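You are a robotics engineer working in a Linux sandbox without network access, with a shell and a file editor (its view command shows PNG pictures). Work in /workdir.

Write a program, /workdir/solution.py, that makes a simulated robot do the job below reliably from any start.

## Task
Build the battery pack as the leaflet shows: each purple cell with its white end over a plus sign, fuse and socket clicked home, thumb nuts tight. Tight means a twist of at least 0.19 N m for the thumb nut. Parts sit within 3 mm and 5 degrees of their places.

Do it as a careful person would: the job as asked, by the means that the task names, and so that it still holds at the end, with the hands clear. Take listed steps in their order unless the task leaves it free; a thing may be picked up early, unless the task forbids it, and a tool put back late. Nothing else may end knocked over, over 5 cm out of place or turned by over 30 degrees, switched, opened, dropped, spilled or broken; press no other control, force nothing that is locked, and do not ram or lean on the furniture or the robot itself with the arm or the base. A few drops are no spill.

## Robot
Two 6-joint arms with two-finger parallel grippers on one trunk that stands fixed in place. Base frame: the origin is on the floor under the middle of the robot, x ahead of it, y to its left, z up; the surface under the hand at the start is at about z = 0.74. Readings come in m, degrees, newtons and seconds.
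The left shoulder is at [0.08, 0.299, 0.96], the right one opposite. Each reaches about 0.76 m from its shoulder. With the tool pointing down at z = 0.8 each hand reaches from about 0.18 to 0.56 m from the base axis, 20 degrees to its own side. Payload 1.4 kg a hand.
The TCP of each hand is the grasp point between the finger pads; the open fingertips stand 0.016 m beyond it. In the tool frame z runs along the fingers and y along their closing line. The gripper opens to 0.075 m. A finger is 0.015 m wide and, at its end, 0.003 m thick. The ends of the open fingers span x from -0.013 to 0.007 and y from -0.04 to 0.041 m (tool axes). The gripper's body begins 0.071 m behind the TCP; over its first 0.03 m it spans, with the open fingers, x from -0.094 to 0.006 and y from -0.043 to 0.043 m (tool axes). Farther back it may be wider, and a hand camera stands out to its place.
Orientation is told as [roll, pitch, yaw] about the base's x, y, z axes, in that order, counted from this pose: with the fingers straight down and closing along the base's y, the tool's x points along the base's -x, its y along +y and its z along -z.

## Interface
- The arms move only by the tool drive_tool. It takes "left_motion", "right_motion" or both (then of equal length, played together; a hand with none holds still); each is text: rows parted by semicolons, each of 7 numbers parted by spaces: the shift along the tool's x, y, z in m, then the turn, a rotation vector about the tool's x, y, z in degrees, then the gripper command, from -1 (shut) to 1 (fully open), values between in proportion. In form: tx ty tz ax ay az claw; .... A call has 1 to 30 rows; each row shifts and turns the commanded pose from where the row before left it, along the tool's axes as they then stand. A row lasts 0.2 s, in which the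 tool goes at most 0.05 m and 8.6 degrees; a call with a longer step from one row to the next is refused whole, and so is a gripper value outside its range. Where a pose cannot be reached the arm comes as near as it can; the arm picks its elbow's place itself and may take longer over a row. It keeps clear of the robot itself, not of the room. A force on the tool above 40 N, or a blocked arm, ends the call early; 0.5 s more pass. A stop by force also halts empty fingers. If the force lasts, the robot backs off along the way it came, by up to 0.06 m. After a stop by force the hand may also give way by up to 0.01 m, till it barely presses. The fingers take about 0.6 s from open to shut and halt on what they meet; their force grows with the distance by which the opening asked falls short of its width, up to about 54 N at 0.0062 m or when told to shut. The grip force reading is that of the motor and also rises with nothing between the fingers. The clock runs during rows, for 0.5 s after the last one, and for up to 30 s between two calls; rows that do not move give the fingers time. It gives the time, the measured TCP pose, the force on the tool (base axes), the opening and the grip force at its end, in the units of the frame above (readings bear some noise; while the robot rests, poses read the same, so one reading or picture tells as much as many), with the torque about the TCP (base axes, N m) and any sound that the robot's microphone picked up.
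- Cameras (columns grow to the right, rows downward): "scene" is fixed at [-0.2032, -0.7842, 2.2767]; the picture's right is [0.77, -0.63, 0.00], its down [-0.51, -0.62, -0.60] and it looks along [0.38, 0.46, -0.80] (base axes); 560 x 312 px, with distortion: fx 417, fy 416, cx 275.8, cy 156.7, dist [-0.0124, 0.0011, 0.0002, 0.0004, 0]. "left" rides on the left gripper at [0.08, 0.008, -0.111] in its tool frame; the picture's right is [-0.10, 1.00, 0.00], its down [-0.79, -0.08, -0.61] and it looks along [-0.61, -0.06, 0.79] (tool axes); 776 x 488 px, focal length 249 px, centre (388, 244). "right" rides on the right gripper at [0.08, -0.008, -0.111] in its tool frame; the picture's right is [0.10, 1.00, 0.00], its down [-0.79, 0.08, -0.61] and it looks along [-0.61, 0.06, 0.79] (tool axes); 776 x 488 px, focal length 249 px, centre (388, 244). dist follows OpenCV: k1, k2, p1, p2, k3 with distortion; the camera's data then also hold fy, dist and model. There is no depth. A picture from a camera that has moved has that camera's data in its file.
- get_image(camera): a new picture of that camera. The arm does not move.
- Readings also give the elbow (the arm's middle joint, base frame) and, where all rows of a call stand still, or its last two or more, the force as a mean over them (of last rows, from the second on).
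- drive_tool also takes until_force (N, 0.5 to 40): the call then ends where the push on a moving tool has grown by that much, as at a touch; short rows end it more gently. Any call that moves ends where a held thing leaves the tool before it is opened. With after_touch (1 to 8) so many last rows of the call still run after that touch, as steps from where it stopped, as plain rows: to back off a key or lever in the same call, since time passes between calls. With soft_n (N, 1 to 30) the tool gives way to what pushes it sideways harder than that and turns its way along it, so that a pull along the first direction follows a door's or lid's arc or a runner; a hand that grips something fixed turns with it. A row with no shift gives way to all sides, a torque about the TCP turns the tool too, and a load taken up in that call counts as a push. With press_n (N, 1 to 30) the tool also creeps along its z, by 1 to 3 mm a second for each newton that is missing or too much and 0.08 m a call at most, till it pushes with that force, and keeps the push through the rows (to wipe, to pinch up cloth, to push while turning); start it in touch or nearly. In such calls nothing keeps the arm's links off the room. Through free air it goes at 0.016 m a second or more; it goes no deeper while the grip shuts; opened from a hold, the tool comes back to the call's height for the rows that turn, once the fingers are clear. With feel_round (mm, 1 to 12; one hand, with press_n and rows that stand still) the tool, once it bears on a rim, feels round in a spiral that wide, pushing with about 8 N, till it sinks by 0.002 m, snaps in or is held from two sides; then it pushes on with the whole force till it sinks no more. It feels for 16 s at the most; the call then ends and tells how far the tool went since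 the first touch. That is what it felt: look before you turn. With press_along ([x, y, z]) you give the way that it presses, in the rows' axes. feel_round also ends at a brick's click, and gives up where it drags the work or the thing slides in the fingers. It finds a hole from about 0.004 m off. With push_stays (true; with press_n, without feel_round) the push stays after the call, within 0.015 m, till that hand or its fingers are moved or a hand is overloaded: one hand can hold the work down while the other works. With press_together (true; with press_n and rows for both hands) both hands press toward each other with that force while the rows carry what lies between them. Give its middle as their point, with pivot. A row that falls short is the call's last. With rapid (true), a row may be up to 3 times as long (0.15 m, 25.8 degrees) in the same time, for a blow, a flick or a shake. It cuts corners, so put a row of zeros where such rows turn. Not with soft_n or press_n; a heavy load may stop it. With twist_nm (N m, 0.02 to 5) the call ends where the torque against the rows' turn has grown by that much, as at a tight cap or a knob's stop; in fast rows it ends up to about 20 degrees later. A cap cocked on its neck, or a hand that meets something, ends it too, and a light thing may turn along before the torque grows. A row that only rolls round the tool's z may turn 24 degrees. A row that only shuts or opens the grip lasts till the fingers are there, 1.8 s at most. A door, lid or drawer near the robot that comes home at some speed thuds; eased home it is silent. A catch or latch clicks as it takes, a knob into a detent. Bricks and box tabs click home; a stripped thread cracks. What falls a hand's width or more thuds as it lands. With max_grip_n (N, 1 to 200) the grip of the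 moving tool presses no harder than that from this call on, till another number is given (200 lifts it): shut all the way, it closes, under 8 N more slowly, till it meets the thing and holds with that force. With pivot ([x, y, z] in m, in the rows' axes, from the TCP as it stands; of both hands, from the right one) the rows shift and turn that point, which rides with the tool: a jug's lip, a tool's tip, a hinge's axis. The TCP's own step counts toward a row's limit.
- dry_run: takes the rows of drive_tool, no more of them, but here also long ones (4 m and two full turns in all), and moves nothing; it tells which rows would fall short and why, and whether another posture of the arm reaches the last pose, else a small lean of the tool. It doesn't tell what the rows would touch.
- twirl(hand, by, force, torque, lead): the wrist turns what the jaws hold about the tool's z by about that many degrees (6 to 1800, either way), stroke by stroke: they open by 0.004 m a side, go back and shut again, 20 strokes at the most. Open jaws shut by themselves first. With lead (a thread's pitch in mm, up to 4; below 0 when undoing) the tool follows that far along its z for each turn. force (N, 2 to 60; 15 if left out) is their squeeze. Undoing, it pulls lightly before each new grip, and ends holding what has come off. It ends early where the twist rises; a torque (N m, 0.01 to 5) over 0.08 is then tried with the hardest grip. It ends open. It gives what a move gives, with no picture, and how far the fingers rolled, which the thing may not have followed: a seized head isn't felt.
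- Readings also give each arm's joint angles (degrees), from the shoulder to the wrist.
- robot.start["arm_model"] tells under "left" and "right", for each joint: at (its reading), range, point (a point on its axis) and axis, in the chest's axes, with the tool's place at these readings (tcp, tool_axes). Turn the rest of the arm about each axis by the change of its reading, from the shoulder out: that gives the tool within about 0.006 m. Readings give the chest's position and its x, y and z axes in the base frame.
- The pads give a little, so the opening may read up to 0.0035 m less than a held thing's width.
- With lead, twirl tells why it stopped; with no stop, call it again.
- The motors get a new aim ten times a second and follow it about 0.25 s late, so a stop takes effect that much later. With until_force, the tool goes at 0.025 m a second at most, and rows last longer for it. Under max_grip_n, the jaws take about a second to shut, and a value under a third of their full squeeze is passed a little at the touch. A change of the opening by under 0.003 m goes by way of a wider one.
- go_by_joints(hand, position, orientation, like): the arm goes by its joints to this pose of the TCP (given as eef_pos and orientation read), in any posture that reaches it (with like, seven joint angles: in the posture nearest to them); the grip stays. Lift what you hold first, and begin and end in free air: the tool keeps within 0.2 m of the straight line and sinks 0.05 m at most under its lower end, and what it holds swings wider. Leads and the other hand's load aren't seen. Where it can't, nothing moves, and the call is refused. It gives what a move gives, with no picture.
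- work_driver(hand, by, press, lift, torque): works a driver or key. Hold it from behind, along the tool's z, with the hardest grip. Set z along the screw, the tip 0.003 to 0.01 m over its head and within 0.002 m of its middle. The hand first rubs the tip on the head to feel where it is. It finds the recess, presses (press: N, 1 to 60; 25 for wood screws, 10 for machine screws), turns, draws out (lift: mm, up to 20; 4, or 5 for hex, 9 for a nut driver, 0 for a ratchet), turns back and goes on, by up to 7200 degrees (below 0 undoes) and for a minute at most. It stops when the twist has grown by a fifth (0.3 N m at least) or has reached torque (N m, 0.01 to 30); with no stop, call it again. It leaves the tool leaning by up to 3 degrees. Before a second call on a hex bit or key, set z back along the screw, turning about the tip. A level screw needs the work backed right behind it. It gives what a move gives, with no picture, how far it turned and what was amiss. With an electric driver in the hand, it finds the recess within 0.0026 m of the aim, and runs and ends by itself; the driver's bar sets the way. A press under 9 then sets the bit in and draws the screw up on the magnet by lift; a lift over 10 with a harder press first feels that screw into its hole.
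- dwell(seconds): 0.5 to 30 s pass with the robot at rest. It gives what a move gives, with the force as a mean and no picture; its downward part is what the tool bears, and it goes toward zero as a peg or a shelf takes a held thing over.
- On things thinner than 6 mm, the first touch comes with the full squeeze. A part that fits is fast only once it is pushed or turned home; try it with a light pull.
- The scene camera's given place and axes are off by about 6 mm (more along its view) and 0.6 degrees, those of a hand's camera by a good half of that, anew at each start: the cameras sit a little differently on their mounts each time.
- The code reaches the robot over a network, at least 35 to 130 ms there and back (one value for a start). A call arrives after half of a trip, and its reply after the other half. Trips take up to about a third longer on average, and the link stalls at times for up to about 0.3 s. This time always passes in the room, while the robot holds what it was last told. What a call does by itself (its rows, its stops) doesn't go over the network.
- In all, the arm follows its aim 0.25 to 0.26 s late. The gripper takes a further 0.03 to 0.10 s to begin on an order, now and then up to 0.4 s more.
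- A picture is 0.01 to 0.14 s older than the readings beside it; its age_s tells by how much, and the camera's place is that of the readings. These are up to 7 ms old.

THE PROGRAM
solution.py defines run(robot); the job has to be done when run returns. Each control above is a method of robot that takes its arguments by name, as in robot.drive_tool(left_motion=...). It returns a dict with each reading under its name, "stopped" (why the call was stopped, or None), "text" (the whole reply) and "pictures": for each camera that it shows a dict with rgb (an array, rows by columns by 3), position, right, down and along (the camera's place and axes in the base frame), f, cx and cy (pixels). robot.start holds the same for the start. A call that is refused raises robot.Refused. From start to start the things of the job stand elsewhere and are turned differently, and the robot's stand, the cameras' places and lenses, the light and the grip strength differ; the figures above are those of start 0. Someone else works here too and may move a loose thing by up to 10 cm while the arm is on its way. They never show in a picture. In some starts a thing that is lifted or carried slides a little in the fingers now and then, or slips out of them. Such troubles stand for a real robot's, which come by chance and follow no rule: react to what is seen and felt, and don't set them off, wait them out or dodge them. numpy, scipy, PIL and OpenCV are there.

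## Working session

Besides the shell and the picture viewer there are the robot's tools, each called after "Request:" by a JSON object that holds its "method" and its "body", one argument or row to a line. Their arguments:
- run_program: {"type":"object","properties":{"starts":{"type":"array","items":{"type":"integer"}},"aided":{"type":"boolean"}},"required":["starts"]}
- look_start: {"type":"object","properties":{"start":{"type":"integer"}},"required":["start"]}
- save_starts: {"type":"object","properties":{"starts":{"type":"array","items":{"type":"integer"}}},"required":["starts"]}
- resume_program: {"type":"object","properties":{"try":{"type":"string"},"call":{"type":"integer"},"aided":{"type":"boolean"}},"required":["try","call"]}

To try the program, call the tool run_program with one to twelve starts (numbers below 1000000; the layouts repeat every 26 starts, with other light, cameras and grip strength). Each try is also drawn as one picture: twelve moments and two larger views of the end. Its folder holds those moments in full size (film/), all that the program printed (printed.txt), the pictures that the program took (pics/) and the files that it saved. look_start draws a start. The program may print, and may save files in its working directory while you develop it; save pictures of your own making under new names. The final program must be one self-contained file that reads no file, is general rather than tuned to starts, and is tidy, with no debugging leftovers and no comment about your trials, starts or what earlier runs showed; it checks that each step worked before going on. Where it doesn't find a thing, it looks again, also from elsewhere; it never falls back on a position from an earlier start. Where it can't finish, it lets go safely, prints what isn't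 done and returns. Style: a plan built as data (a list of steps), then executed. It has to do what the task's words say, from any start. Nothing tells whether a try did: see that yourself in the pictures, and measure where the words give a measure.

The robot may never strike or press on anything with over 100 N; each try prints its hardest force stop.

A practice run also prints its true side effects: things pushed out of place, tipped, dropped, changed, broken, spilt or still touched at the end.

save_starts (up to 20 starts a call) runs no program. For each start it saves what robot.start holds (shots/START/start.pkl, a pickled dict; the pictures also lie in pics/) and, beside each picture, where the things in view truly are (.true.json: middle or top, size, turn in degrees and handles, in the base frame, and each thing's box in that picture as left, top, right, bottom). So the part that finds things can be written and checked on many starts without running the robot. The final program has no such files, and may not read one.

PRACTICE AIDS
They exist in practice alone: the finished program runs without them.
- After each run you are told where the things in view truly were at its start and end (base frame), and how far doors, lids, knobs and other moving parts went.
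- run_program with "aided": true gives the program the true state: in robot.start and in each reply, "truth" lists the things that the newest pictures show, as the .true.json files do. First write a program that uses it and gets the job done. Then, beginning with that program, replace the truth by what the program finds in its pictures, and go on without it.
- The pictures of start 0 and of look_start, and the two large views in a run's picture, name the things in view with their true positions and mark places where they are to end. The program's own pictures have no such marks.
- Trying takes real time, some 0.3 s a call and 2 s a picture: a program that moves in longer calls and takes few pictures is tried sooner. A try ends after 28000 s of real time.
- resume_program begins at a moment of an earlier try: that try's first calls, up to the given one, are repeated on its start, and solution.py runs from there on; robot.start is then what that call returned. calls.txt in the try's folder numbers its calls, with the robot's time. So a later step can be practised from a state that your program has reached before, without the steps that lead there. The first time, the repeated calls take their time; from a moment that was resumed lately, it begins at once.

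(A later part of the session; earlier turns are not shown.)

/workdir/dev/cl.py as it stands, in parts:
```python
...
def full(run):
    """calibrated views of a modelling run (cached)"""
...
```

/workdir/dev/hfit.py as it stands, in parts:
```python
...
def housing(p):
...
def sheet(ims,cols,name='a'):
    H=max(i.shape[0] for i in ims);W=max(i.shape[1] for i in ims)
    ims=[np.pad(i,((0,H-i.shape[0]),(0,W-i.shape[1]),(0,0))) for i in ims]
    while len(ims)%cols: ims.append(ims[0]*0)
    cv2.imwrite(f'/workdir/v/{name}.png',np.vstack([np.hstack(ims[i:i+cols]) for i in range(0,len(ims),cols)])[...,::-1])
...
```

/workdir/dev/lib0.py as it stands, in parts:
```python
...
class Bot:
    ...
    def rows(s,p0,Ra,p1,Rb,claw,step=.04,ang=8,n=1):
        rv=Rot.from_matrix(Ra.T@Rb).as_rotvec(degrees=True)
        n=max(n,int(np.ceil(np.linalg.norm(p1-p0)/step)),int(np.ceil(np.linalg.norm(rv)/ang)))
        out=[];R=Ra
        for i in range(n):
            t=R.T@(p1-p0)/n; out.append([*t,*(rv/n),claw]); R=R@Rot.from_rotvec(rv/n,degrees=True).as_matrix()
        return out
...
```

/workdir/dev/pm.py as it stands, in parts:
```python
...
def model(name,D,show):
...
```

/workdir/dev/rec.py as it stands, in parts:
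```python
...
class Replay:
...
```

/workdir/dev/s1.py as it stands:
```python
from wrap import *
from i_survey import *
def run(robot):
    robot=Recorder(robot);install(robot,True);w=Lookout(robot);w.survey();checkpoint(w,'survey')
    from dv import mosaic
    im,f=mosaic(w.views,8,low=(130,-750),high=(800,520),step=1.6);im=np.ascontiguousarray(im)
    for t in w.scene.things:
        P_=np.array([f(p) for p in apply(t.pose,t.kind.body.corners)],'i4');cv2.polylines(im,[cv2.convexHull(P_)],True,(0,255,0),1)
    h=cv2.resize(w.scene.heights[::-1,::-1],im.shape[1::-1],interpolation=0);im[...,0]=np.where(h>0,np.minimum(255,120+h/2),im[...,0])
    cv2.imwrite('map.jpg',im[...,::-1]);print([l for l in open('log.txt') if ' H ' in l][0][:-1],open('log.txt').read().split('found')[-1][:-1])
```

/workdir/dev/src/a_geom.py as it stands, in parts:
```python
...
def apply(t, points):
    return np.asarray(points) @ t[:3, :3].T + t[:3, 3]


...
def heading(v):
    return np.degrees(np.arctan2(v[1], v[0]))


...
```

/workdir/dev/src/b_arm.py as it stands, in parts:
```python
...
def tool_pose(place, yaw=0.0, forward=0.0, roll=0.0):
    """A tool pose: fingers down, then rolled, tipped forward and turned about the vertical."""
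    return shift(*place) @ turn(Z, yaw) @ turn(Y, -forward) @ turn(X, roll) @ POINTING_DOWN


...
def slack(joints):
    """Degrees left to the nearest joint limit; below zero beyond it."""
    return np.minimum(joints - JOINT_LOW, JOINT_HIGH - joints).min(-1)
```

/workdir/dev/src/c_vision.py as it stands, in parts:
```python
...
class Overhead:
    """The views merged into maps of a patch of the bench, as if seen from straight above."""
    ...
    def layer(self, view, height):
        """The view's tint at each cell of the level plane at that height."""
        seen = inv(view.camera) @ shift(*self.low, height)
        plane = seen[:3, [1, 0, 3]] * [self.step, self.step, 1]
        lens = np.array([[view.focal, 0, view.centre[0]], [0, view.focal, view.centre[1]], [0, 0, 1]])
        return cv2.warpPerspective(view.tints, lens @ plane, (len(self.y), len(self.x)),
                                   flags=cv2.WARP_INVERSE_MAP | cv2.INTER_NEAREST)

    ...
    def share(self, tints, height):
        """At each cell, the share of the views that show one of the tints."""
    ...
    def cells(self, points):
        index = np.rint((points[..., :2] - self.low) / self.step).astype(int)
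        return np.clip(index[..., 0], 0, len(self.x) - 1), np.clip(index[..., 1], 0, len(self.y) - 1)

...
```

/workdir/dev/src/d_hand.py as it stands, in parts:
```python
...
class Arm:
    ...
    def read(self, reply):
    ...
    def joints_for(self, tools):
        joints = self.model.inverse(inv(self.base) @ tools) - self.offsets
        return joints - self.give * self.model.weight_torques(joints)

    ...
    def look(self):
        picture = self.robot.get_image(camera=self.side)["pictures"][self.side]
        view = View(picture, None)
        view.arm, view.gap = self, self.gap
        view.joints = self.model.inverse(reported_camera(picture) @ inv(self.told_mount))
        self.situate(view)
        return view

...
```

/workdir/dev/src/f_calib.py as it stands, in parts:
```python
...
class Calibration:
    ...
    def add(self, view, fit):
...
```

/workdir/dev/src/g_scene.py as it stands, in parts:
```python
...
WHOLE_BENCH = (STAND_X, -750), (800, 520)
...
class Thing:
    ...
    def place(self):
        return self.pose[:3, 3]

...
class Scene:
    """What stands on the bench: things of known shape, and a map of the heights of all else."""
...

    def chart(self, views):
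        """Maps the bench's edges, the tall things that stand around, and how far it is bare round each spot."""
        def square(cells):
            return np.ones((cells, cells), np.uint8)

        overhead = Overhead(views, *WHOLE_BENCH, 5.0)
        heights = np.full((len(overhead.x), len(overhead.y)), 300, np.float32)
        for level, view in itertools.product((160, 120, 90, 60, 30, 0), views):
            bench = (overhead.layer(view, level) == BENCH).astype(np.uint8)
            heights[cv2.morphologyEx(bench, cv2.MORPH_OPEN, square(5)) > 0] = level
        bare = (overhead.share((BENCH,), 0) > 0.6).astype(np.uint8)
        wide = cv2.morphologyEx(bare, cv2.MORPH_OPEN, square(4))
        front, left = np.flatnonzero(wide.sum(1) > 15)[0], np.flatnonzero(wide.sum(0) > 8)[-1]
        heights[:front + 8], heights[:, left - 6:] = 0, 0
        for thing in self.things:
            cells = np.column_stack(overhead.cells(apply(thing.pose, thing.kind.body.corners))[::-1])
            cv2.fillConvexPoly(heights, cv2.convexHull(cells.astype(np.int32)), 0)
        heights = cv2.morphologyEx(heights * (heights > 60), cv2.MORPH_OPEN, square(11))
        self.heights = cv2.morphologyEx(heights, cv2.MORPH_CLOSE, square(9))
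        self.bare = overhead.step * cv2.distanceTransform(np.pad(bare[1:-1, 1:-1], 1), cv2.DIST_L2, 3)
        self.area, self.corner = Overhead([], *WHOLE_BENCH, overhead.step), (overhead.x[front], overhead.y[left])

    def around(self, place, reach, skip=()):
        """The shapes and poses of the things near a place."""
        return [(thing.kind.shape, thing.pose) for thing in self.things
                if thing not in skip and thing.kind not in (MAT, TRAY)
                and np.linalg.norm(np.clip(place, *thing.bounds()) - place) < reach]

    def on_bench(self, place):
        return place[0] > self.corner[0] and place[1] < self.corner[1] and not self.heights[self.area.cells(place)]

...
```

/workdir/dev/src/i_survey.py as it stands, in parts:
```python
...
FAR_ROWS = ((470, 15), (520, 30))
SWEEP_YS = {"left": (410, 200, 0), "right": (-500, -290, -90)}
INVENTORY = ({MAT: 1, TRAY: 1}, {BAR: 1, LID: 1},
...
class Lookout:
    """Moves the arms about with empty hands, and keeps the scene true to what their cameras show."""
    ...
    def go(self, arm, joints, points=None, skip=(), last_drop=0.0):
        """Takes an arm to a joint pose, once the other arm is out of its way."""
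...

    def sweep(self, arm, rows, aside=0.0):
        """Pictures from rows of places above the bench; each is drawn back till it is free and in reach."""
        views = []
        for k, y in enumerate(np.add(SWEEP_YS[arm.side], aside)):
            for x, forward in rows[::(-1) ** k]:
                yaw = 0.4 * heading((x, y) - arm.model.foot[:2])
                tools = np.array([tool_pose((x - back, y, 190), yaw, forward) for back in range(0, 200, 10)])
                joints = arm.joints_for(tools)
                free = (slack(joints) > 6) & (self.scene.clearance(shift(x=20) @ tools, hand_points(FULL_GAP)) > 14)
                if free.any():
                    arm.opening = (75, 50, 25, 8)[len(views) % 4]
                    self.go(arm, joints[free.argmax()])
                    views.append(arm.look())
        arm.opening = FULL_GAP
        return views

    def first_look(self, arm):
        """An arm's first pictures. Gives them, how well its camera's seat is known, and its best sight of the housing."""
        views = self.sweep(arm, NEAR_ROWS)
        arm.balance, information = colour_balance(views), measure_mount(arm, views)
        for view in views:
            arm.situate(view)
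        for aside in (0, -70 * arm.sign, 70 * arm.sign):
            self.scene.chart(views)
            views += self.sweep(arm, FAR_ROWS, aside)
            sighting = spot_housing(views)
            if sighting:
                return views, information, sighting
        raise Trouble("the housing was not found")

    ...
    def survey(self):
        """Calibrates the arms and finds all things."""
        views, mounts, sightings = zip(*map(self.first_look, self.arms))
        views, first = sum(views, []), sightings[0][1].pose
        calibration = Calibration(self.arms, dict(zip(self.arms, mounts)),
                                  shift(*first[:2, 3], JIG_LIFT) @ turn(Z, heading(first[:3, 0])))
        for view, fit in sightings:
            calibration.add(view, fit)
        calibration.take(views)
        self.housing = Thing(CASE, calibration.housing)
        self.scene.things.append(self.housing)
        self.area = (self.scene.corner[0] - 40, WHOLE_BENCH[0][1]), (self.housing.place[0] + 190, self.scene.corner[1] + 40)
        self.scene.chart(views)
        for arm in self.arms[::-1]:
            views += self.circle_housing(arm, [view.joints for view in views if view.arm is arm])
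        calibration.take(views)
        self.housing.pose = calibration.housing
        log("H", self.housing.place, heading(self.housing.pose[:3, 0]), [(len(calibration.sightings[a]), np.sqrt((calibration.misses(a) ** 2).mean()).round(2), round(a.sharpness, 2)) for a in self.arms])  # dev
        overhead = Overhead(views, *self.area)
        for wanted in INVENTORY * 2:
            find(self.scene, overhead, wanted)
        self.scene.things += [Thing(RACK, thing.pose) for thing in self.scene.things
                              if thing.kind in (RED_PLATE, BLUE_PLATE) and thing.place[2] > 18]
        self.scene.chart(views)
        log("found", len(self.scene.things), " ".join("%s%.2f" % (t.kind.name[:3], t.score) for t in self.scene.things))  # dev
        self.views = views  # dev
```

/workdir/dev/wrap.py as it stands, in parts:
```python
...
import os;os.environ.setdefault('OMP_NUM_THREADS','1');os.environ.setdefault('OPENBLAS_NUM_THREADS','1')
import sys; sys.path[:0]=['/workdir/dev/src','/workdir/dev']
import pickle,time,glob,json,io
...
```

Request:
{"method": "run_program", "body": {
  "starts": [0,2,3,4,6,7]
}}

```text
start 0: the program ran to its end; ended at 131 s after 86 calls; force stops 0; side effects: none; picture: runs/017_start0/film.png
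truly, at the start (base frame, m): battery cell middle [0.485, 0.399, 0.753], turned -82.0 degrees; battery cell middle [0.491, 0.358, 0.753], turned -82.0 degrees; battery cell middle [0.497, 0.316, 0.753], turned -82.0 degrees; battery cell middle [0.67, 0.145, 0.749], turned 147.0 degrees; battery cell middle [0.406, 0.388, 0.753], turned -82.0 degrees; battery cell middle [0.412, 0.347, 0.753], turned -82.0 degrees; battery cell middle [0.418, 0.305, 0.753], turned -82.0 degrees; battery cell middle [0.437, 0.178, 0.749], turned -112.0 degrees; contact plate middle [0.606, 0.31, 0.761], turned -94.0 degrees; contact plate middle [0.65, 0.307, 0.761], turned -94.0 degrees; control board middle [0.387, -0.231, 0.761], turned -72.0 degrees; hold-down bar middle [0.402, -0.26, 0.747], turned -103.0 degrees; pack lid middle [0.372, 0.016, 0.759], turned -87.0 degrees; fuse middle [0.661, -0.125, 0.744], turned -67.0 degrees; output socket middle [0.579, -0.345, 0.762], turned 168.0 degrees; thumb nut middle [0.47, -0.004, 0.747], turned 88.0 degrees
truly, at the end (base frame, m): battery cell middle [0.485, 0.399, 0.753], turned -82.0 degrees; battery cell middle [0.491, 0.358, 0.753], turned -82.0 degrees; battery cell middle [0.497, 0.316, 0.753], turned -82.0 degrees; battery cell middle [0.67, 0.145, 0.749], turned 147.0 degrees; battery cell middle [0.406, 0.388, 0.753], turned -82.0 degrees; battery cell middle [0.412, 0.347, 0.753], turned -82.0 degrees; battery cell middle [0.418, 0.305, 0.753], turned -82.0 degrees; battery cell middle [0.437, 0.178, 0.749], turned -112.0 degrees; contact plate middle [0.606, 0.31, 0.761], turned -94.0 degrees; contact plate middle [0.65, 0.307, 0.761], turned -94.0 degrees; control board middle [0.387, -0.231, 0.761], turned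 -72.0 degrees; hold-down bar middle [0.402, -0.26, 0.747], turned -103.0 degrees; pack lid middle [0.372, 0.016, 0.759], turned -87.0 degrees; fuse middle [0.661, -0.125, 0.744], turned -67.0 degrees; output socket middle [0.579, -0.345, 0.762], turned 168.0 degrees; thumb nut middle [0.47, -0.004, 0.747], turned 88.0 degrees
86 H [579.7  17.3   2. ] -0.06 [(19, 1.12, 0.82), (19, 0.95, 0.74)]  21 hou0.00 mat0.78 bar0.65 lid0.62 soc0.94 nut0.86 cel0.82 fus0.81 cel0.80 nut0.78 cel0.76 cel0.75 nut0.70 red0.69 nut0.69 blu0.66 cel0.66 boa0.64 cel0.38 rac0.00 rac0.00
86 ===== survey t 138 cpu 45

start 2: the program crashed; ended at 15 s after 12 calls; force stops 0; side effects: none; picture: runs/017_start2/film.png
truly, at the start (base frame, m): battery cell middle [0.479, 0.374, 0.753], turned -93.0 degrees; battery cell middle [0.478, 0.332, 0.753], turned -93.0 degrees; battery cell middle [0.476, 0.29, 0.753], turned -93.0 degrees; battery cell middle [0.467, 0.225, 0.754], turned 149.0 degrees; battery cell middle [0.381, 0.436, 0.749], turned -92.0 degrees; battery cell middle [0.398, 0.336, 0.753], turned -93.0 degrees; battery cell middle [0.396, 0.294, 0.753], turned -93.0 degrees; battery cell middle [0.336, 0.197, 0.749], turned -19.0 degrees; contact plate middle [0.63, 0.309, 0.761], turned -98.0 degrees; contact plate middle [0.673, 0.303, 0.761], turned -98.0 degrees; control board middle [0.567, -0.407, 0.753], turned 160.0 degrees; hold-down bar middle [0.369, -0.292, 0.747], turned -90.0 degrees; pack lid middle [0.428, 0.009, 0.759], turned 89.0 degrees; fuse middle [0.558, -0.286, 0.75], turned 74.0 degrees; output socket middle [0.558, -0.354, 0.762], turned 15.0 degrees; thumb nut middle [0.515, -0.199, 0.753], turned 86.0 degrees
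truly, at the end (base frame, m): battery cell middle [0.479, 0.374, 0.753], turned -93.0 degrees; battery cell middle [0.478, 0.332, 0.753], turned -93.0 degrees; battery cell middle [0.476, 0.29, 0.753], turned -93.0 degrees; battery cell middle [0.467, 0.225, 0.754], turned 149.0 degrees; battery cell middle [0.381, 0.436, 0.749], turned -92.0 degrees; battery cell middle [0.398, 0.336, 0.753], turned -93.0 degrees; battery cell middle [0.396, 0.294, 0.753], turned -93.0 degrees; battery cell middle [0.336, 0.197, 0.749], turned -19.0 degrees; contact plate middle [0.63, 0.309, 0.761], turned -98.0 degrees; contact plate middle [0.673, 0.303, 0.761], turned -98.0 degrees; control board middle [0.567, -0.407, 0.753], turned 160.0 degrees; hold-down bar middle [0.369, -0.292, 0.747], turned -90.0 degrees; pack lid middle [0.428, 0.009, 0.759], turned 89.0 degrees; fuse middle [0.558, -0.286, 0.75], turned 74.0 degrees; output socket middle [0.558, -0.354, 0.762], turned 15.0 degrees; thumb nut middle [0.511, -0.251, 0.753], turned 86.0 degrees
Traceback (most recent call last):
  File "/workdir/dev/s1.py", line 4, in run
    robot=Recorder(robot);install(robot,True);w=Lookout(robot);w.survey();checkpoint(w,'survey')
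                                                               ~~~~~~~~^^
  File "/workdir/dev/src/i_survey.py", line 91, in survey
    views, mounts, sightings = zip(*map(self.first_look, self.arms))
                               ~~~^^^^^^^^^^^^^^^^^^^^^^^^^^^^^^^^^^
  File "/workdir/dev/src/i_survey.py", line 70, in first_look
    views += self.sweep(arm, FAR_ROWS, aside)
             ~~~~~~~~~~^^^^^^^^^^^^^^^^^^^^^^
  File "/workdir/dev/src/i_survey.py", line 57, in sweep
    self.go(arm, joints[free.argmax()])
    ~~~~~~~^^^^^^^^^^^^^^^^^^^^^^^^^^^^
  File "/workdir/dev/src/i_survey.py", line 37, in go
    if not arm.follow(self.scene.way(arm, joints, points, skip, last_drop), 36):
                      ~~~~~~~~~~~~~~^^^^^^^^^^^^^^^^^^^^^^^^^^^^^^^^^^^^^^
  File "/workdir/dev/src/g_scene.py", line 116, in way
    raise Trouble("there is no free way for the %s arm" % arm.side)
g_scene.Trouble: there is no free way for the left arm

start 3: the program crashed; ended at 112 s after 68 calls; force stops 0; side effects: none; picture: runs/017_start3/film.png
truly, at the start (base frame, m): battery cell middle [0.376, 0.351, 0.753], turned -87.0 degrees; battery cell middle [0.378, 0.309, 0.753], turned -87.0 degrees; battery cell middle [0.381, 0.267, 0.753], turned -87.0 degrees; battery cell middle [0.416, 0.195, 0.753], turned 7.0 degrees; battery cell middle [0.242, 0.368, 0.753], turned 55.0 degrees; battery cell middle [0.299, 0.305, 0.753], turned -87.0 degrees; battery cell middle [0.301, 0.263, 0.753], turned -87.0 degrees; battery cell middle [0.303, 0.221, 0.753], turned -87.0 degrees; contact plate middle [0.508, 0.275, 0.761], turned -92.0 degrees; contact plate middle [0.552, 0.274, 0.761], turned -92.0 degrees; control board middle [0.319, -0.403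, 0.764], turned 111.0 degrees; hold-down bar middle [0.308, -0.349, 0.747], turned -78.0 degrees; pack lid middle [0.308, -0.058, 0.759], turned -79.0 degrees; fuse middle [0.465, -0.318, 0.75], turned -116.0 degrees; output socket middle [0.496, -0.38, 0.762], turned 0.0 degrees; thumb nut middle [0.437, -0.226, 0.747], turned -175.0 degrees
truly, at the end (base frame, m): battery cell middle [0.376, 0.351, 0.753], turned -87.0 degrees; battery cell middle [0.378, 0.309, 0.753], turned -87.0 degrees; battery cell middle [0.381, 0.267, 0.753], turned -87.0 degrees; battery cell middle [0.416, 0.195, 0.753], turned 7.0 degrees; battery cell middle [0.242, 0.368, 0.753], turned 55.0 degrees; battery cell middle [0.303, 0.221, 0.753], turned -87.0 degrees; contact plate middle [0.508, 0.275, 0.761], turned -92.0 degrees; contact plate middle [0.552, 0.274, 0.761], turned -92.0 degrees; control board middle [0.319, -0.403, 0.764], turned 111.0 degrees; hold-down bar middle [0.308, -0.349, 0.747], turned -78.0 degrees; pack lid middle [0.308, -0.058, 0.759], turned -79.0 degrees; fuse middle [0.465, -0.318, 0.75], turned -116.0 degrees; output socket middle [0.496, -0.38, 0.762], turned 0.0 degrees; thumb nut middle [0.437, -0.226, 0.747], turned -175.0 degrees; thumb nut middle [0.61, -0.372, 0.747], turned -141.0 degrees; thumb nut middle [0.544, -0.414, 0.751], turned 25.0 degrees
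Traceback (most recent call last):
  File "/workdir/dev/s1.py", line 4, in run
    robot=Recorder(robot);install(robot,True);w=Lookout(robot);w.survey();checkpoint(w,'survey')
                                                               ~~~~~~~~^^
  File "/workdir/dev/src/i_survey.py", line 103, in survey
    views += self.circle_housing(arm, [view.joints for view in views if view.arm is arm])
             ~~~~~~~~~~~~~~~~~~~^^^^^^^^^^^^^^^^^^^^^^^^^^^^^^^^^^^^^^^^^^^^^^^^^^^^^^^^^
  File "/workdir/dev/src/i_survey.py", line 85, in circle_housing
    self.go(arm, chosen.pop(np.abs(chosen - arm.joints).sum(1).argmin()))
    ~~~~~~~^^^^^^^^^^^^^^^^^^^^^^^^^^^^^^^^^^^^^^^^^^^^^^^^^^^^^^^^^^^^^^
  File "/workdir/dev/src/i_survey.py", line 37, in go
    if not arm.follow(self.scene.way(arm, joints, points, skip, last_drop), 36):
                      ~~~~~~~~~~~~~~^^^^^^^^^^^^^^^^^^^^^^^^^^^^^^^^^^^^^^
  File "/workdir/dev/src/g_scene.py", line 116, in way
    raise Trouble("there is no free way for the %s arm" % arm.side)
g_scene.Trouble: there is no free way for the left arm

start 4: the program ran to its end; ended at 139 s after 86 calls; force stops 0; side effects: none; picture: runs/017_start4/film.png
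truly, at the start (base frame, m): battery cell middle [0.475, 0.242, 0.753], turned -90.0 degrees; battery cell middle [0.475, 0.2, 0.753], turned -90.0 degrees; battery cell middle [0.475, 0.158, 0.753], turned -90.0 degrees; battery cell middle [0.666, -0.081, 0.749], turned 45.0 degrees; battery cell middle [0.377, 0.247, 0.756], turned -122.0 degrees; battery cell middle [0.395, 0.2, 0.753], turned -90.0 degrees; battery cell middle [0.395, 0.158, 0.753], turned -90.0 degrees; battery cell middle [0.395, 0.116, 0.753], turned -90.0 degrees; contact plate middle [0.651, 0.167, 0.761], turned -61.0 degrees; contact plate middle [0.69, 0.189, 0.761], turned -61.0 degrees; control board middle [0.357, -0.491, 0.75], turned -81.0 degrees; hold-down bar middle [0.412, -0.454, 0.747], turned -88.0 degrees; pack lid middle [0.419, -0.144, 0.759], turned -72.0 degrees; fuse middle [0.601, -0.603, 0.744], turned 116.0 degrees; output socket middle [0.583, -0.462, 0.762], turned -49.0 degrees; thumb nut middle [0.663, -0.534, 0.747], turned -66.0 degrees
truly, at the end (base frame, m): battery cell middle [0.475, 0.242, 0.753], turned -90.0 degrees; battery cell middle [0.475, 0.2, 0.753], turned -90.0 degrees; battery cell middle [0.475, 0.158, 0.753], turned -90.0 degrees; battery cell middle [0.666, -0.081, 0.749], turned 45.0 degrees; battery cell middle [0.377, 0.247, 0.756], turned -122.0 degrees; battery cell middle [0.395, 0.2, 0.753], turned -90.0 degrees; battery cell middle [0.395, 0.158, 0.753], turned -90.0 degrees; battery cell middle [0.395, 0.116, 0.753], turned -90.0 degrees; contact plate middle [0.651, 0.167, 0.761], turned -61.0 degrees; contact plate middle [0.69, 0.189, 0.761], turned -61.0 degrees; control board middle [0.357, -0.491, 0.75], turned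 -81.0 degrees; hold-down bar middle [0.412, -0.454, 0.747], turned -88.0 degrees; pack lid middle [0.419, -0.144, 0.759], turned -72.0 degrees; fuse middle [0.601, -0.603, 0.744], turned 116.0 degrees; output socket middle [0.583, -0.462, 0.762], turned -49.0 degrees; thumb nut middle [0.663, -0.534, 0.747], turned -66.0 degrees
86 H [ 568.  -123.2    2. ] 1.41 [(17, 1.95, 0.6), (18, 1.15, 0.79)]  23 hou0.00 mat0.65 tra0.42 bar0.85 lid0.62 nut0.87 soc0.83 nut0.81 nut0.81 boa0.80 cel0.78 nut0.77 cel0.75 cel0.73 cel0.73 fus0.72 cel0.71 cel0.71 cel0.67 red0.56 blu0.53 rac0.00 rac0.00
86 ===== survey t 128 cpu 33

start 6: the program crashed; ended at 87 s after 61 calls; force stops 0; side effects: none; picture: runs/017_start6/film.png
truly, at the start (base frame, m): battery cell middle [0.373, 0.435, 0.753], turned -90.0 degrees; battery cell middle [0.373, 0.393, 0.753], turned -90.0 degrees; battery cell middle [0.373, 0.351, 0.753], turned -90.0 degrees; battery cell middle [0.412, 0.264, 0.749], turned 94.0 degrees; battery cell middle [0.291, 0.459, 0.753], turned 32.0 degrees; battery cell middle [0.293, 0.393, 0.753], turned -90.0 degrees; battery cell middle [0.293, 0.351, 0.753], turned -90.0 degrees; battery cell middle [0.235, 0.258, 0.749], turned 117.0 degrees; contact plate middle [0.519, 0.361, 0.761], turned -72.0 degrees; contact plate middle [0.561, 0.375, 0.761], turned -72.0 degrees; control board middle [0.337, -0.162, 0.762], turned 49.0 degrees; hold-down bar middle [0.32, -0.202, 0.747], turned 90.0 degrees; pack lid middle [0.346, 0.073, 0.759], turned -83.0 degrees; fuse middle [0.495, -0.239, 0.75], turned -38.0 degrees; output socket middle [0.634, -0.359, 0.756], turned -55.0 degrees; thumb nut middle [0.546, -0.3, 0.753], turned -165.0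 degrees
truly, at the end (base frame, m): battery cell middle [0.412, 0.264, 0.749], turned 94.0 degrees; battery cell middle [0.291, 0.459, 0.753], turned 32.0 degrees; battery cell middle [0.293, 0.393, 0.753], turned -90.0 degrees; battery cell middle [0.293, 0.351, 0.753], turned -90.0 degrees; battery cell middle [0.235, 0.258, 0.749], turned 117.0 degrees; contact plate middle [0.519, 0.361, 0.761], turned -72.0 degrees; contact plate middle [0.561, 0.375, 0.761], turned -72.0 degrees; control board middle [0.337, -0.162, 0.762], turned 49.0 degrees; hold-down bar middle [0.32, -0.202, 0.747], turned 90.0 degrees; pack lid middle [0.346, 0.073, 0.759], turned -83.0 degrees; fuse middle [0.495, -0.239, 0.75], turned -38.0 degrees; output socket middle [0.634, -0.359, 0.756], turned -55.0 degrees; thumb nut middle [0.546, -0.3, 0.753], turned -165.0 degrees; thumb nut middle [0.615, -0.433, 0.747], turned -169.0 degrees; thumb nut middle [0.377, -0.349, 0.747], turned -125.0 degrees; thumb nut middle [0.422, -0.221, 0.753], turned -148.0 degrees
Traceback (most recent call last):
  File "/workdir/dev/s1.py", line 4, in run
    robot=Recorder(robot);install(robot,True);w=Lookout(robot);w.survey();checkpoint(w,'survey')
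                                                               ~~~~~~~~^^
  File "/workdir/dev/src/i_survey.py", line 91, in survey
    views, mounts, sightings = zip(*map(self.first_look, self.arms))
                               ~~~^^^^^^^^^^^^^^^^^^^^^^^^^^^^^^^^^^
  File "/workdir/dev/src/i_survey.py", line 70, in first_look
    views += self.sweep(arm, FAR_ROWS, aside)
             ~~~~~~~~~~^^^^^^^^^^^^^^^^^^^^^^
  File "/workdir/dev/src/i_survey.py", line 57, in sweep
    self.go(arm, joints[free.argmax()])
    ~~~~~~~^^^^^^^^^^^^^^^^^^^^^^^^^^^^
  File "/workdir/dev/src/i_survey.py", line 37, in go
    if not arm.follow(self.scene.way(arm, joints, points, skip, last_drop), 36):
                      ~~~~~~~~~~~~~~^^^^^^^^^^^^^^^^^^^^^^^^^^^^^^^^^^^^^^
  File "/workdir/dev/src/g_scene.py", line 116, in way
    raise Trouble("there is no free way for the %s arm" % arm.side)
g_scene.Trouble: there is no free way for the right arm

start 7: the program ran to its end; ended at 133 s after 86 calls; force stops 0; side effects: none; picture: runs/017_start7/film.png
truly, at the start (base frame, m): battery cell middle [0.408, 0.227, 0.753], turned 89.0 degrees; battery cell middle [0.382, 0.186, 0.753], turned -92.0 degrees; battery cell middle [0.38, 0.144, 0.753], turned -92.0 degrees; battery cell middle [0.379, 0.102, 0.753], turned -92.0 degrees; battery cell middle [0.214, 0.241, 0.749], turned -167.0 degrees; battery cell middle [0.302, 0.188, 0.753], turned -92.0 degrees; battery cell middle [0.3, 0.146, 0.753], turned -92.0 degrees; battery cell middle [0.299, 0.104, 0.753], turned -92.0 degrees; contact plate middle [0.493, 0.174, 0.761], turned -100.0 degrees; contact plate middle [0.537, 0.167, 0.761], turned -100.0 degrees; control board middle [0.575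, -0.526, 0.75], turned 125.0 degrees; hold-down bar middle [0.274, -0.416, 0.747], turned 81.0 degrees; pack lid middle [0.332, -0.112, 0.759], turned -90.0 degrees; fuse middle [0.475, -0.486, 0.75], turned 95.0 degrees; output socket middle [0.61, -0.609, 0.756], turned -57.0 degrees; thumb nut middle [0.44, -0.316, 0.748], turned 19.0 degrees
truly, at the end (base frame, m): battery cell middle [0.408, 0.227, 0.753], turned 89.0 degrees; battery cell middle [0.382, 0.186, 0.753], turned -92.0 degrees; battery cell middle [0.38, 0.144, 0.753], turned -92.0 degrees; battery cell middle [0.379, 0.102, 0.753], turned -92.0 degrees; battery cell middle [0.214, 0.241, 0.749], turned -167.0 degrees; battery cell middle [0.302, 0.188, 0.753], turned -92.0 degrees; battery cell middle [0.3, 0.146, 0.753], turned -92.0 degrees; battery cell middle [0.299, 0.104, 0.753], turned -92.0 degrees; contact plate middle [0.493, 0.174, 0.761], turned -100.0 degrees; contact plate middle [0.537, 0.167, 0.761], turned -100.0 degrees; control board middle [0.575, -0.526, 0.75], turned 125.0 degrees; hold-down bar middle [0.274, -0.416, 0.747], turned 81.0 degrees; pack lid middle [0.332, -0.112, 0.759], turned -90.0 degrees; fuse middle [0.475, -0.486, 0.75], turned 95.0 degrees; output socket middle [0.61, -0.609, 0.756], turned -57.0 degrees; thumb nut middle [0.44, -0.316, 0.748], turned 19.0 degrees
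86 H [ 460.6 -140.6    2. ] -1.05 [(18, 1.14, 0.77), (18, 1.08, 0.75)]  24 hou0.00 mat0.66 tra0.53 lid0.72 bar0.57 fus0.90 nut0.90 cel0.88 cel0.86 nut0.84 cel0.84 cel0.82 nut0.82 cel0.82 cel0.80 red0.76 cel0.75 cel0.72 boa0.69 blu0.69 nut0.69 soc0.68 rac0.00 rac0.00
86 ===== survey t 129 cpu 35
```

```bash
cd /workdir/dev; cat > b3.py <<'E'
from wrap import *
from rec import Replay,End
from dv import sheet
from i_survey import *
ims=[];oc=Scene.chart
def chart(s,views):
    oc(s,views);im=np.zeros((*s.heights.shape,3),'u1');im[...,0]=(s.heights>0)*(100+s.heights/2);im[...,2]=(s.bare>0)*160;i,j=s.area.cells(np.array(s.corner));im[i,:,1]=255;im[:,j,1]=255
    ims.append(cv2.resize(np.pad(im[::-1,::-1],((1,1),(1,1),(0,0)),constant_values=255),None,fx=1.5,fy=1.5,interpolation=0))
Scene.chart=chart
Lookout.go=lambda *a,**k:None
for run in sys.argv[1:]:
    n=len(ims);R=Replay(run);w=Lookout(R)
    import i_survey;i_survey.find=lambda *a:None
    try: w.survey()
    except (End,KeyError,Trouble) as e: print(run,repr(e))
    while len(ims)<n+4: ims.append(ims[-1]*0)
sheet(ims,4)
E
export OMP_NUM_THREADS=1 OPENBLAS_NUM_THREADS=1; time python b3.py 017_start2 017_start3 017_start6 017_start0
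```

```text
017_start2 End()
017_start3 End()
017_start6 End()
real	0m47.190s
user	0m44.514s
sys	0m2.652s
```

View /workdir/v/a.png

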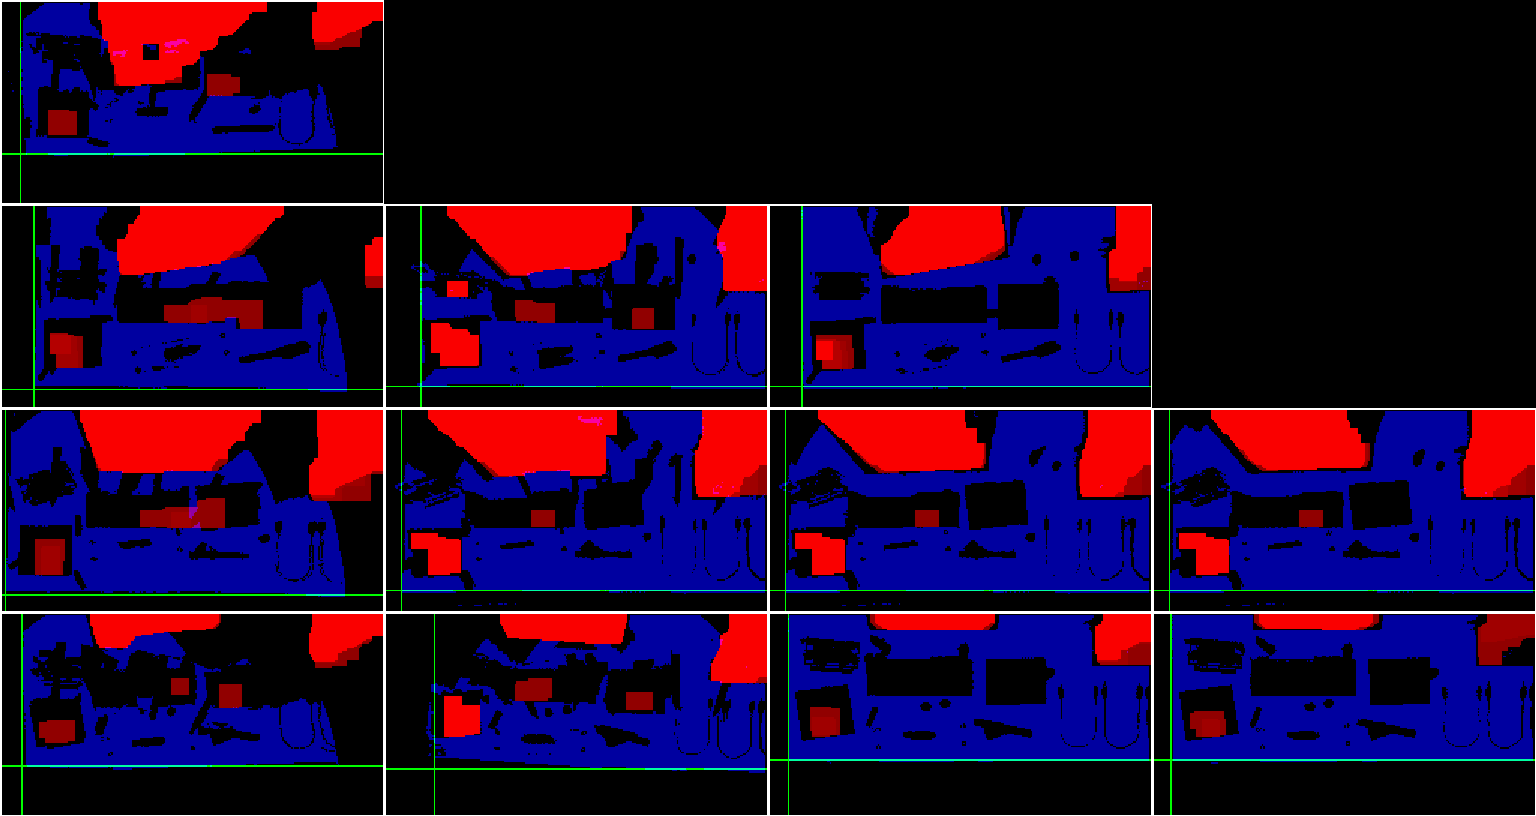

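```bash
cd /workdir/dev; python - <<'E'
p='/workdir/dev/src/g_scene.py';s=open(p).read()
a=s.index('    def chart(self');b=s.index('    def around(self')
s=s[:a]+'''    def chart(self, views, least_height):
        """Maps the bench's edges, the tall things that stand around, and how far it is bare round each spot."""
        def square(cells):
            return np.ones((cells, cells), np.uint8)

        overhead = Overhead(views, *WHOLE_BENCH, 5.0)
        heights = np.full((len(overhead.x), len(overhead.y)), 300, np.float32)
        for level, view in itertools.product((160, 120, 90, 60, 30, 0), views):
            ground = np.isin(overhead.layer(view, level), (BENCH, BLACK, PURPLE)).astype(np.uint8)
            heights[cv2.morphologyEx(ground, cv2.MORPH_OPEN, square(4)) > 0] = level
        bare = (overhead.share((BENCH,), 0) > 0.6).astype(np.uint8)
        wide = cv2.morphologyEx(bare, cv2.MORPH_OPEN, square(4))
        front, left = np.flatnonzero(wide.sum(1) > 15)[0], np.flatnonzero(wide.sum(0) > 8)[-1]
        heights[:front + 8], heights[:, left - 6:] = 0, 0
        for thing in self.things:
            cells = np.column_stack(overhead.cells(apply(thing.pose, thing.kind.body.corners))[::-1])
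            cv2.fillConvexPoly(heights, cv2.convexHull(cells.astype(np.int32)), 0)
        heights = cv2.morphologyEx(heights * (heights > 60), cv2.MORPH_OPEN, square(13))
        self.heights = np.maximum(cv2.morphologyEx(heights, cv2.MORPH_CLOSE, square(9)), least_height)
        self.bare = overhead.step * cv2.distanceTransform(np.pad(bare[1:-1, 1:-1], 1), cv2.DIST_L2, 3)
        self.area, self.corner = Overhead([], *WHOLE_BENCH, overhead.step), (overhead.x[front], overhead.y[left])

'''+s[b:]
s=s.replace("place[1] < self.corner[1] and not self.heights[self.area.cells(place)]","place[1] < self.corner[1]")
open(p,'w').write(s)
p='/workdir/dev/src/i_survey.py';s=open(p).read()
a=s.index('    def sweep(self');b=s.index('    def first_look')
s=s[:a]+'''    def sweep(self, arm, rows, farthest=np.inf, aside=0.0):
        """Pictures from rows of places high above the bench; each is drawn back till it is in reach."""
        views = []
        for k, y in enumerate(np.add(SWEEP_YS[arm.side], aside)):
            for x, forward in rows[::(-1) ** k]:
                yaw = 0.4 * heading((x, y) - arm.model.foot[:2])
                joints = arm.joints_for(np.array([tool_pose((min(x, farthest) - back, y, 190), yaw, forward)
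                                                  for back in range(0, 200, 10)]))
                if (slack(joints) > 6).any():
                    arm.opening = (75, 50, 25, 8)[len(views) % 4]
                    self.go(arm, joints[(slack(joints) > 6).argmax()])
                    views.append(arm.look())
        arm.opening = FULL_GAP
        return views

'''+s[b:]
s=s.replace('''        for aside in (0, -70 * arm.sign, 70 * arm.sign):
            self.scene.chart(views)
            views += self.sweep(arm, FAR_ROWS, aside)
''','''        glimpse = Scene()
        glimpse.chart(views, 0)
        for aside in (0, -70 * arm.sign, 70 * arm.sign):
            views += self.sweep(arm, FAR_ROWS, glimpse.corner[0] + WORK_DEPTH, aside)
''')
s=s.replace('''        self.area = (self.scene.corner[0] - 40, WHOLE_BENCH[0][1]), (self.housing.place[0] + 190, self.scene.corner[1] + 40)
        self.scene.chart(views)
''','''        self.scene.chart(views, TALLEST_PART)
        self.area = (self.scene.corner[0] - 40, WHOLE_BENCH[0][1]), (self.housing.place[0] + 190, self.scene.corner[1] + 40)
''').replace("        self.scene.chart(views)\n","        self.scene.chart(views, 0)\n")
s=s.replace("SWEEP_YS =","WORK_DEPTH = 300.0\nTALLEST_PART = 42.0\nSWEEP_YS =")
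open(p,'w').write(s)
E
sed -i 's/def chart(s,views):/def chart(s,views,h):/; s/oc(s,views);/oc(s,views,0);/' b3.py; sed -i 's/^import sys/import sys/' s1.py
export OMP_NUM_THREADS=1 OPENBLAS_NUM_THREADS=1; time python b3.py 017_start0 017_start7 017_start4
```

```text
real	1m13.185s
user	1m11.678s
sys	0m1.344s
```

View /workdir/v/a.png

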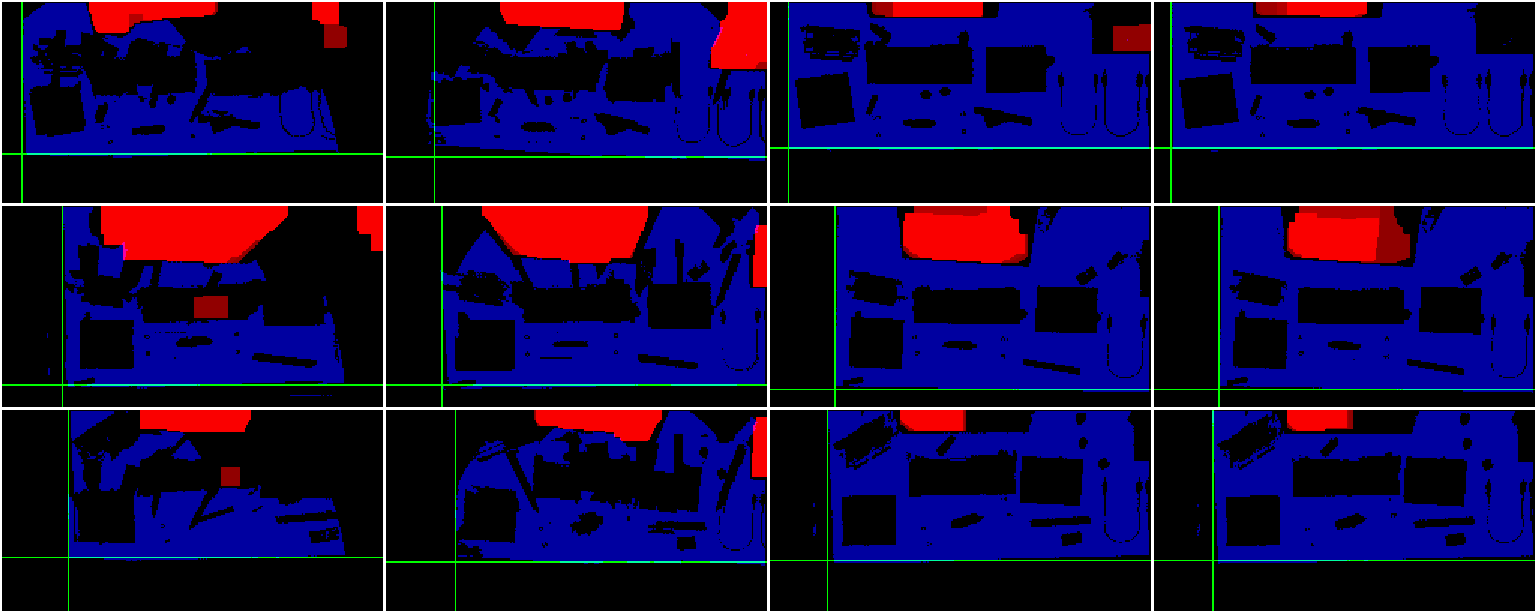

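```bash
cd /workdir/dev; python - <<'E'
p='/workdir/dev/src/g_scene.py';s=open(p).read()
s=s.replace('''            ground = np.isin(overhead.layer(view, level), (BENCH, BLACK, PURPLE)).astype(np.uint8)
            heights[cv2.morphologyEx(ground, cv2.MORPH_OPEN, square(4)) > 0] = level
''','''            bench = (overhead.layer(view, level) == BENCH).astype(np.uint8)
            heights[cv2.morphologyEx(bench, cv2.MORPH_OPEN, square(5)) > 0] = level
        heights[overhead.share((BLACK, PURPLE), 0) > 0.6] = 0
''').replace('''        heights = cv2.morphologyEx(heights * (heights > 60), cv2.MORPH_OPEN, square(13))
        self.heights = np.maximum(cv2.morphologyEx(heights, cv2.MORPH_CLOSE, square(9)), least_height)
''','''        heights = cv2.morphologyEx(heights * (heights > 60), cv2.MORPH_OPEN, square(11))
        self.heights = np.maximum(cv2.morphologyEx(heights, cv2.MORPH_CLOSE, square(13)), least_height)
''')
open(p,'w').write(s)
E
export OMP_NUM_THREADS=1 OPENBLAS_NUM_THREADS=1; time python b3.py 017_start0 017_start3 017_start6 017_start4; python -c "
import cv2;i=cv2.imread('/workdir/v/a.png');cv2.imwrite('/workdir/v/a.png',i[:,768:1152].reshape(2,-1,384,3).transpose(1,0,2,3).reshape(-1,768,3))"
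```

```text
017_start3 End()
017_start6 End()
real	1m22.280s
user	1m18.919s
sys	0m3.144s
```

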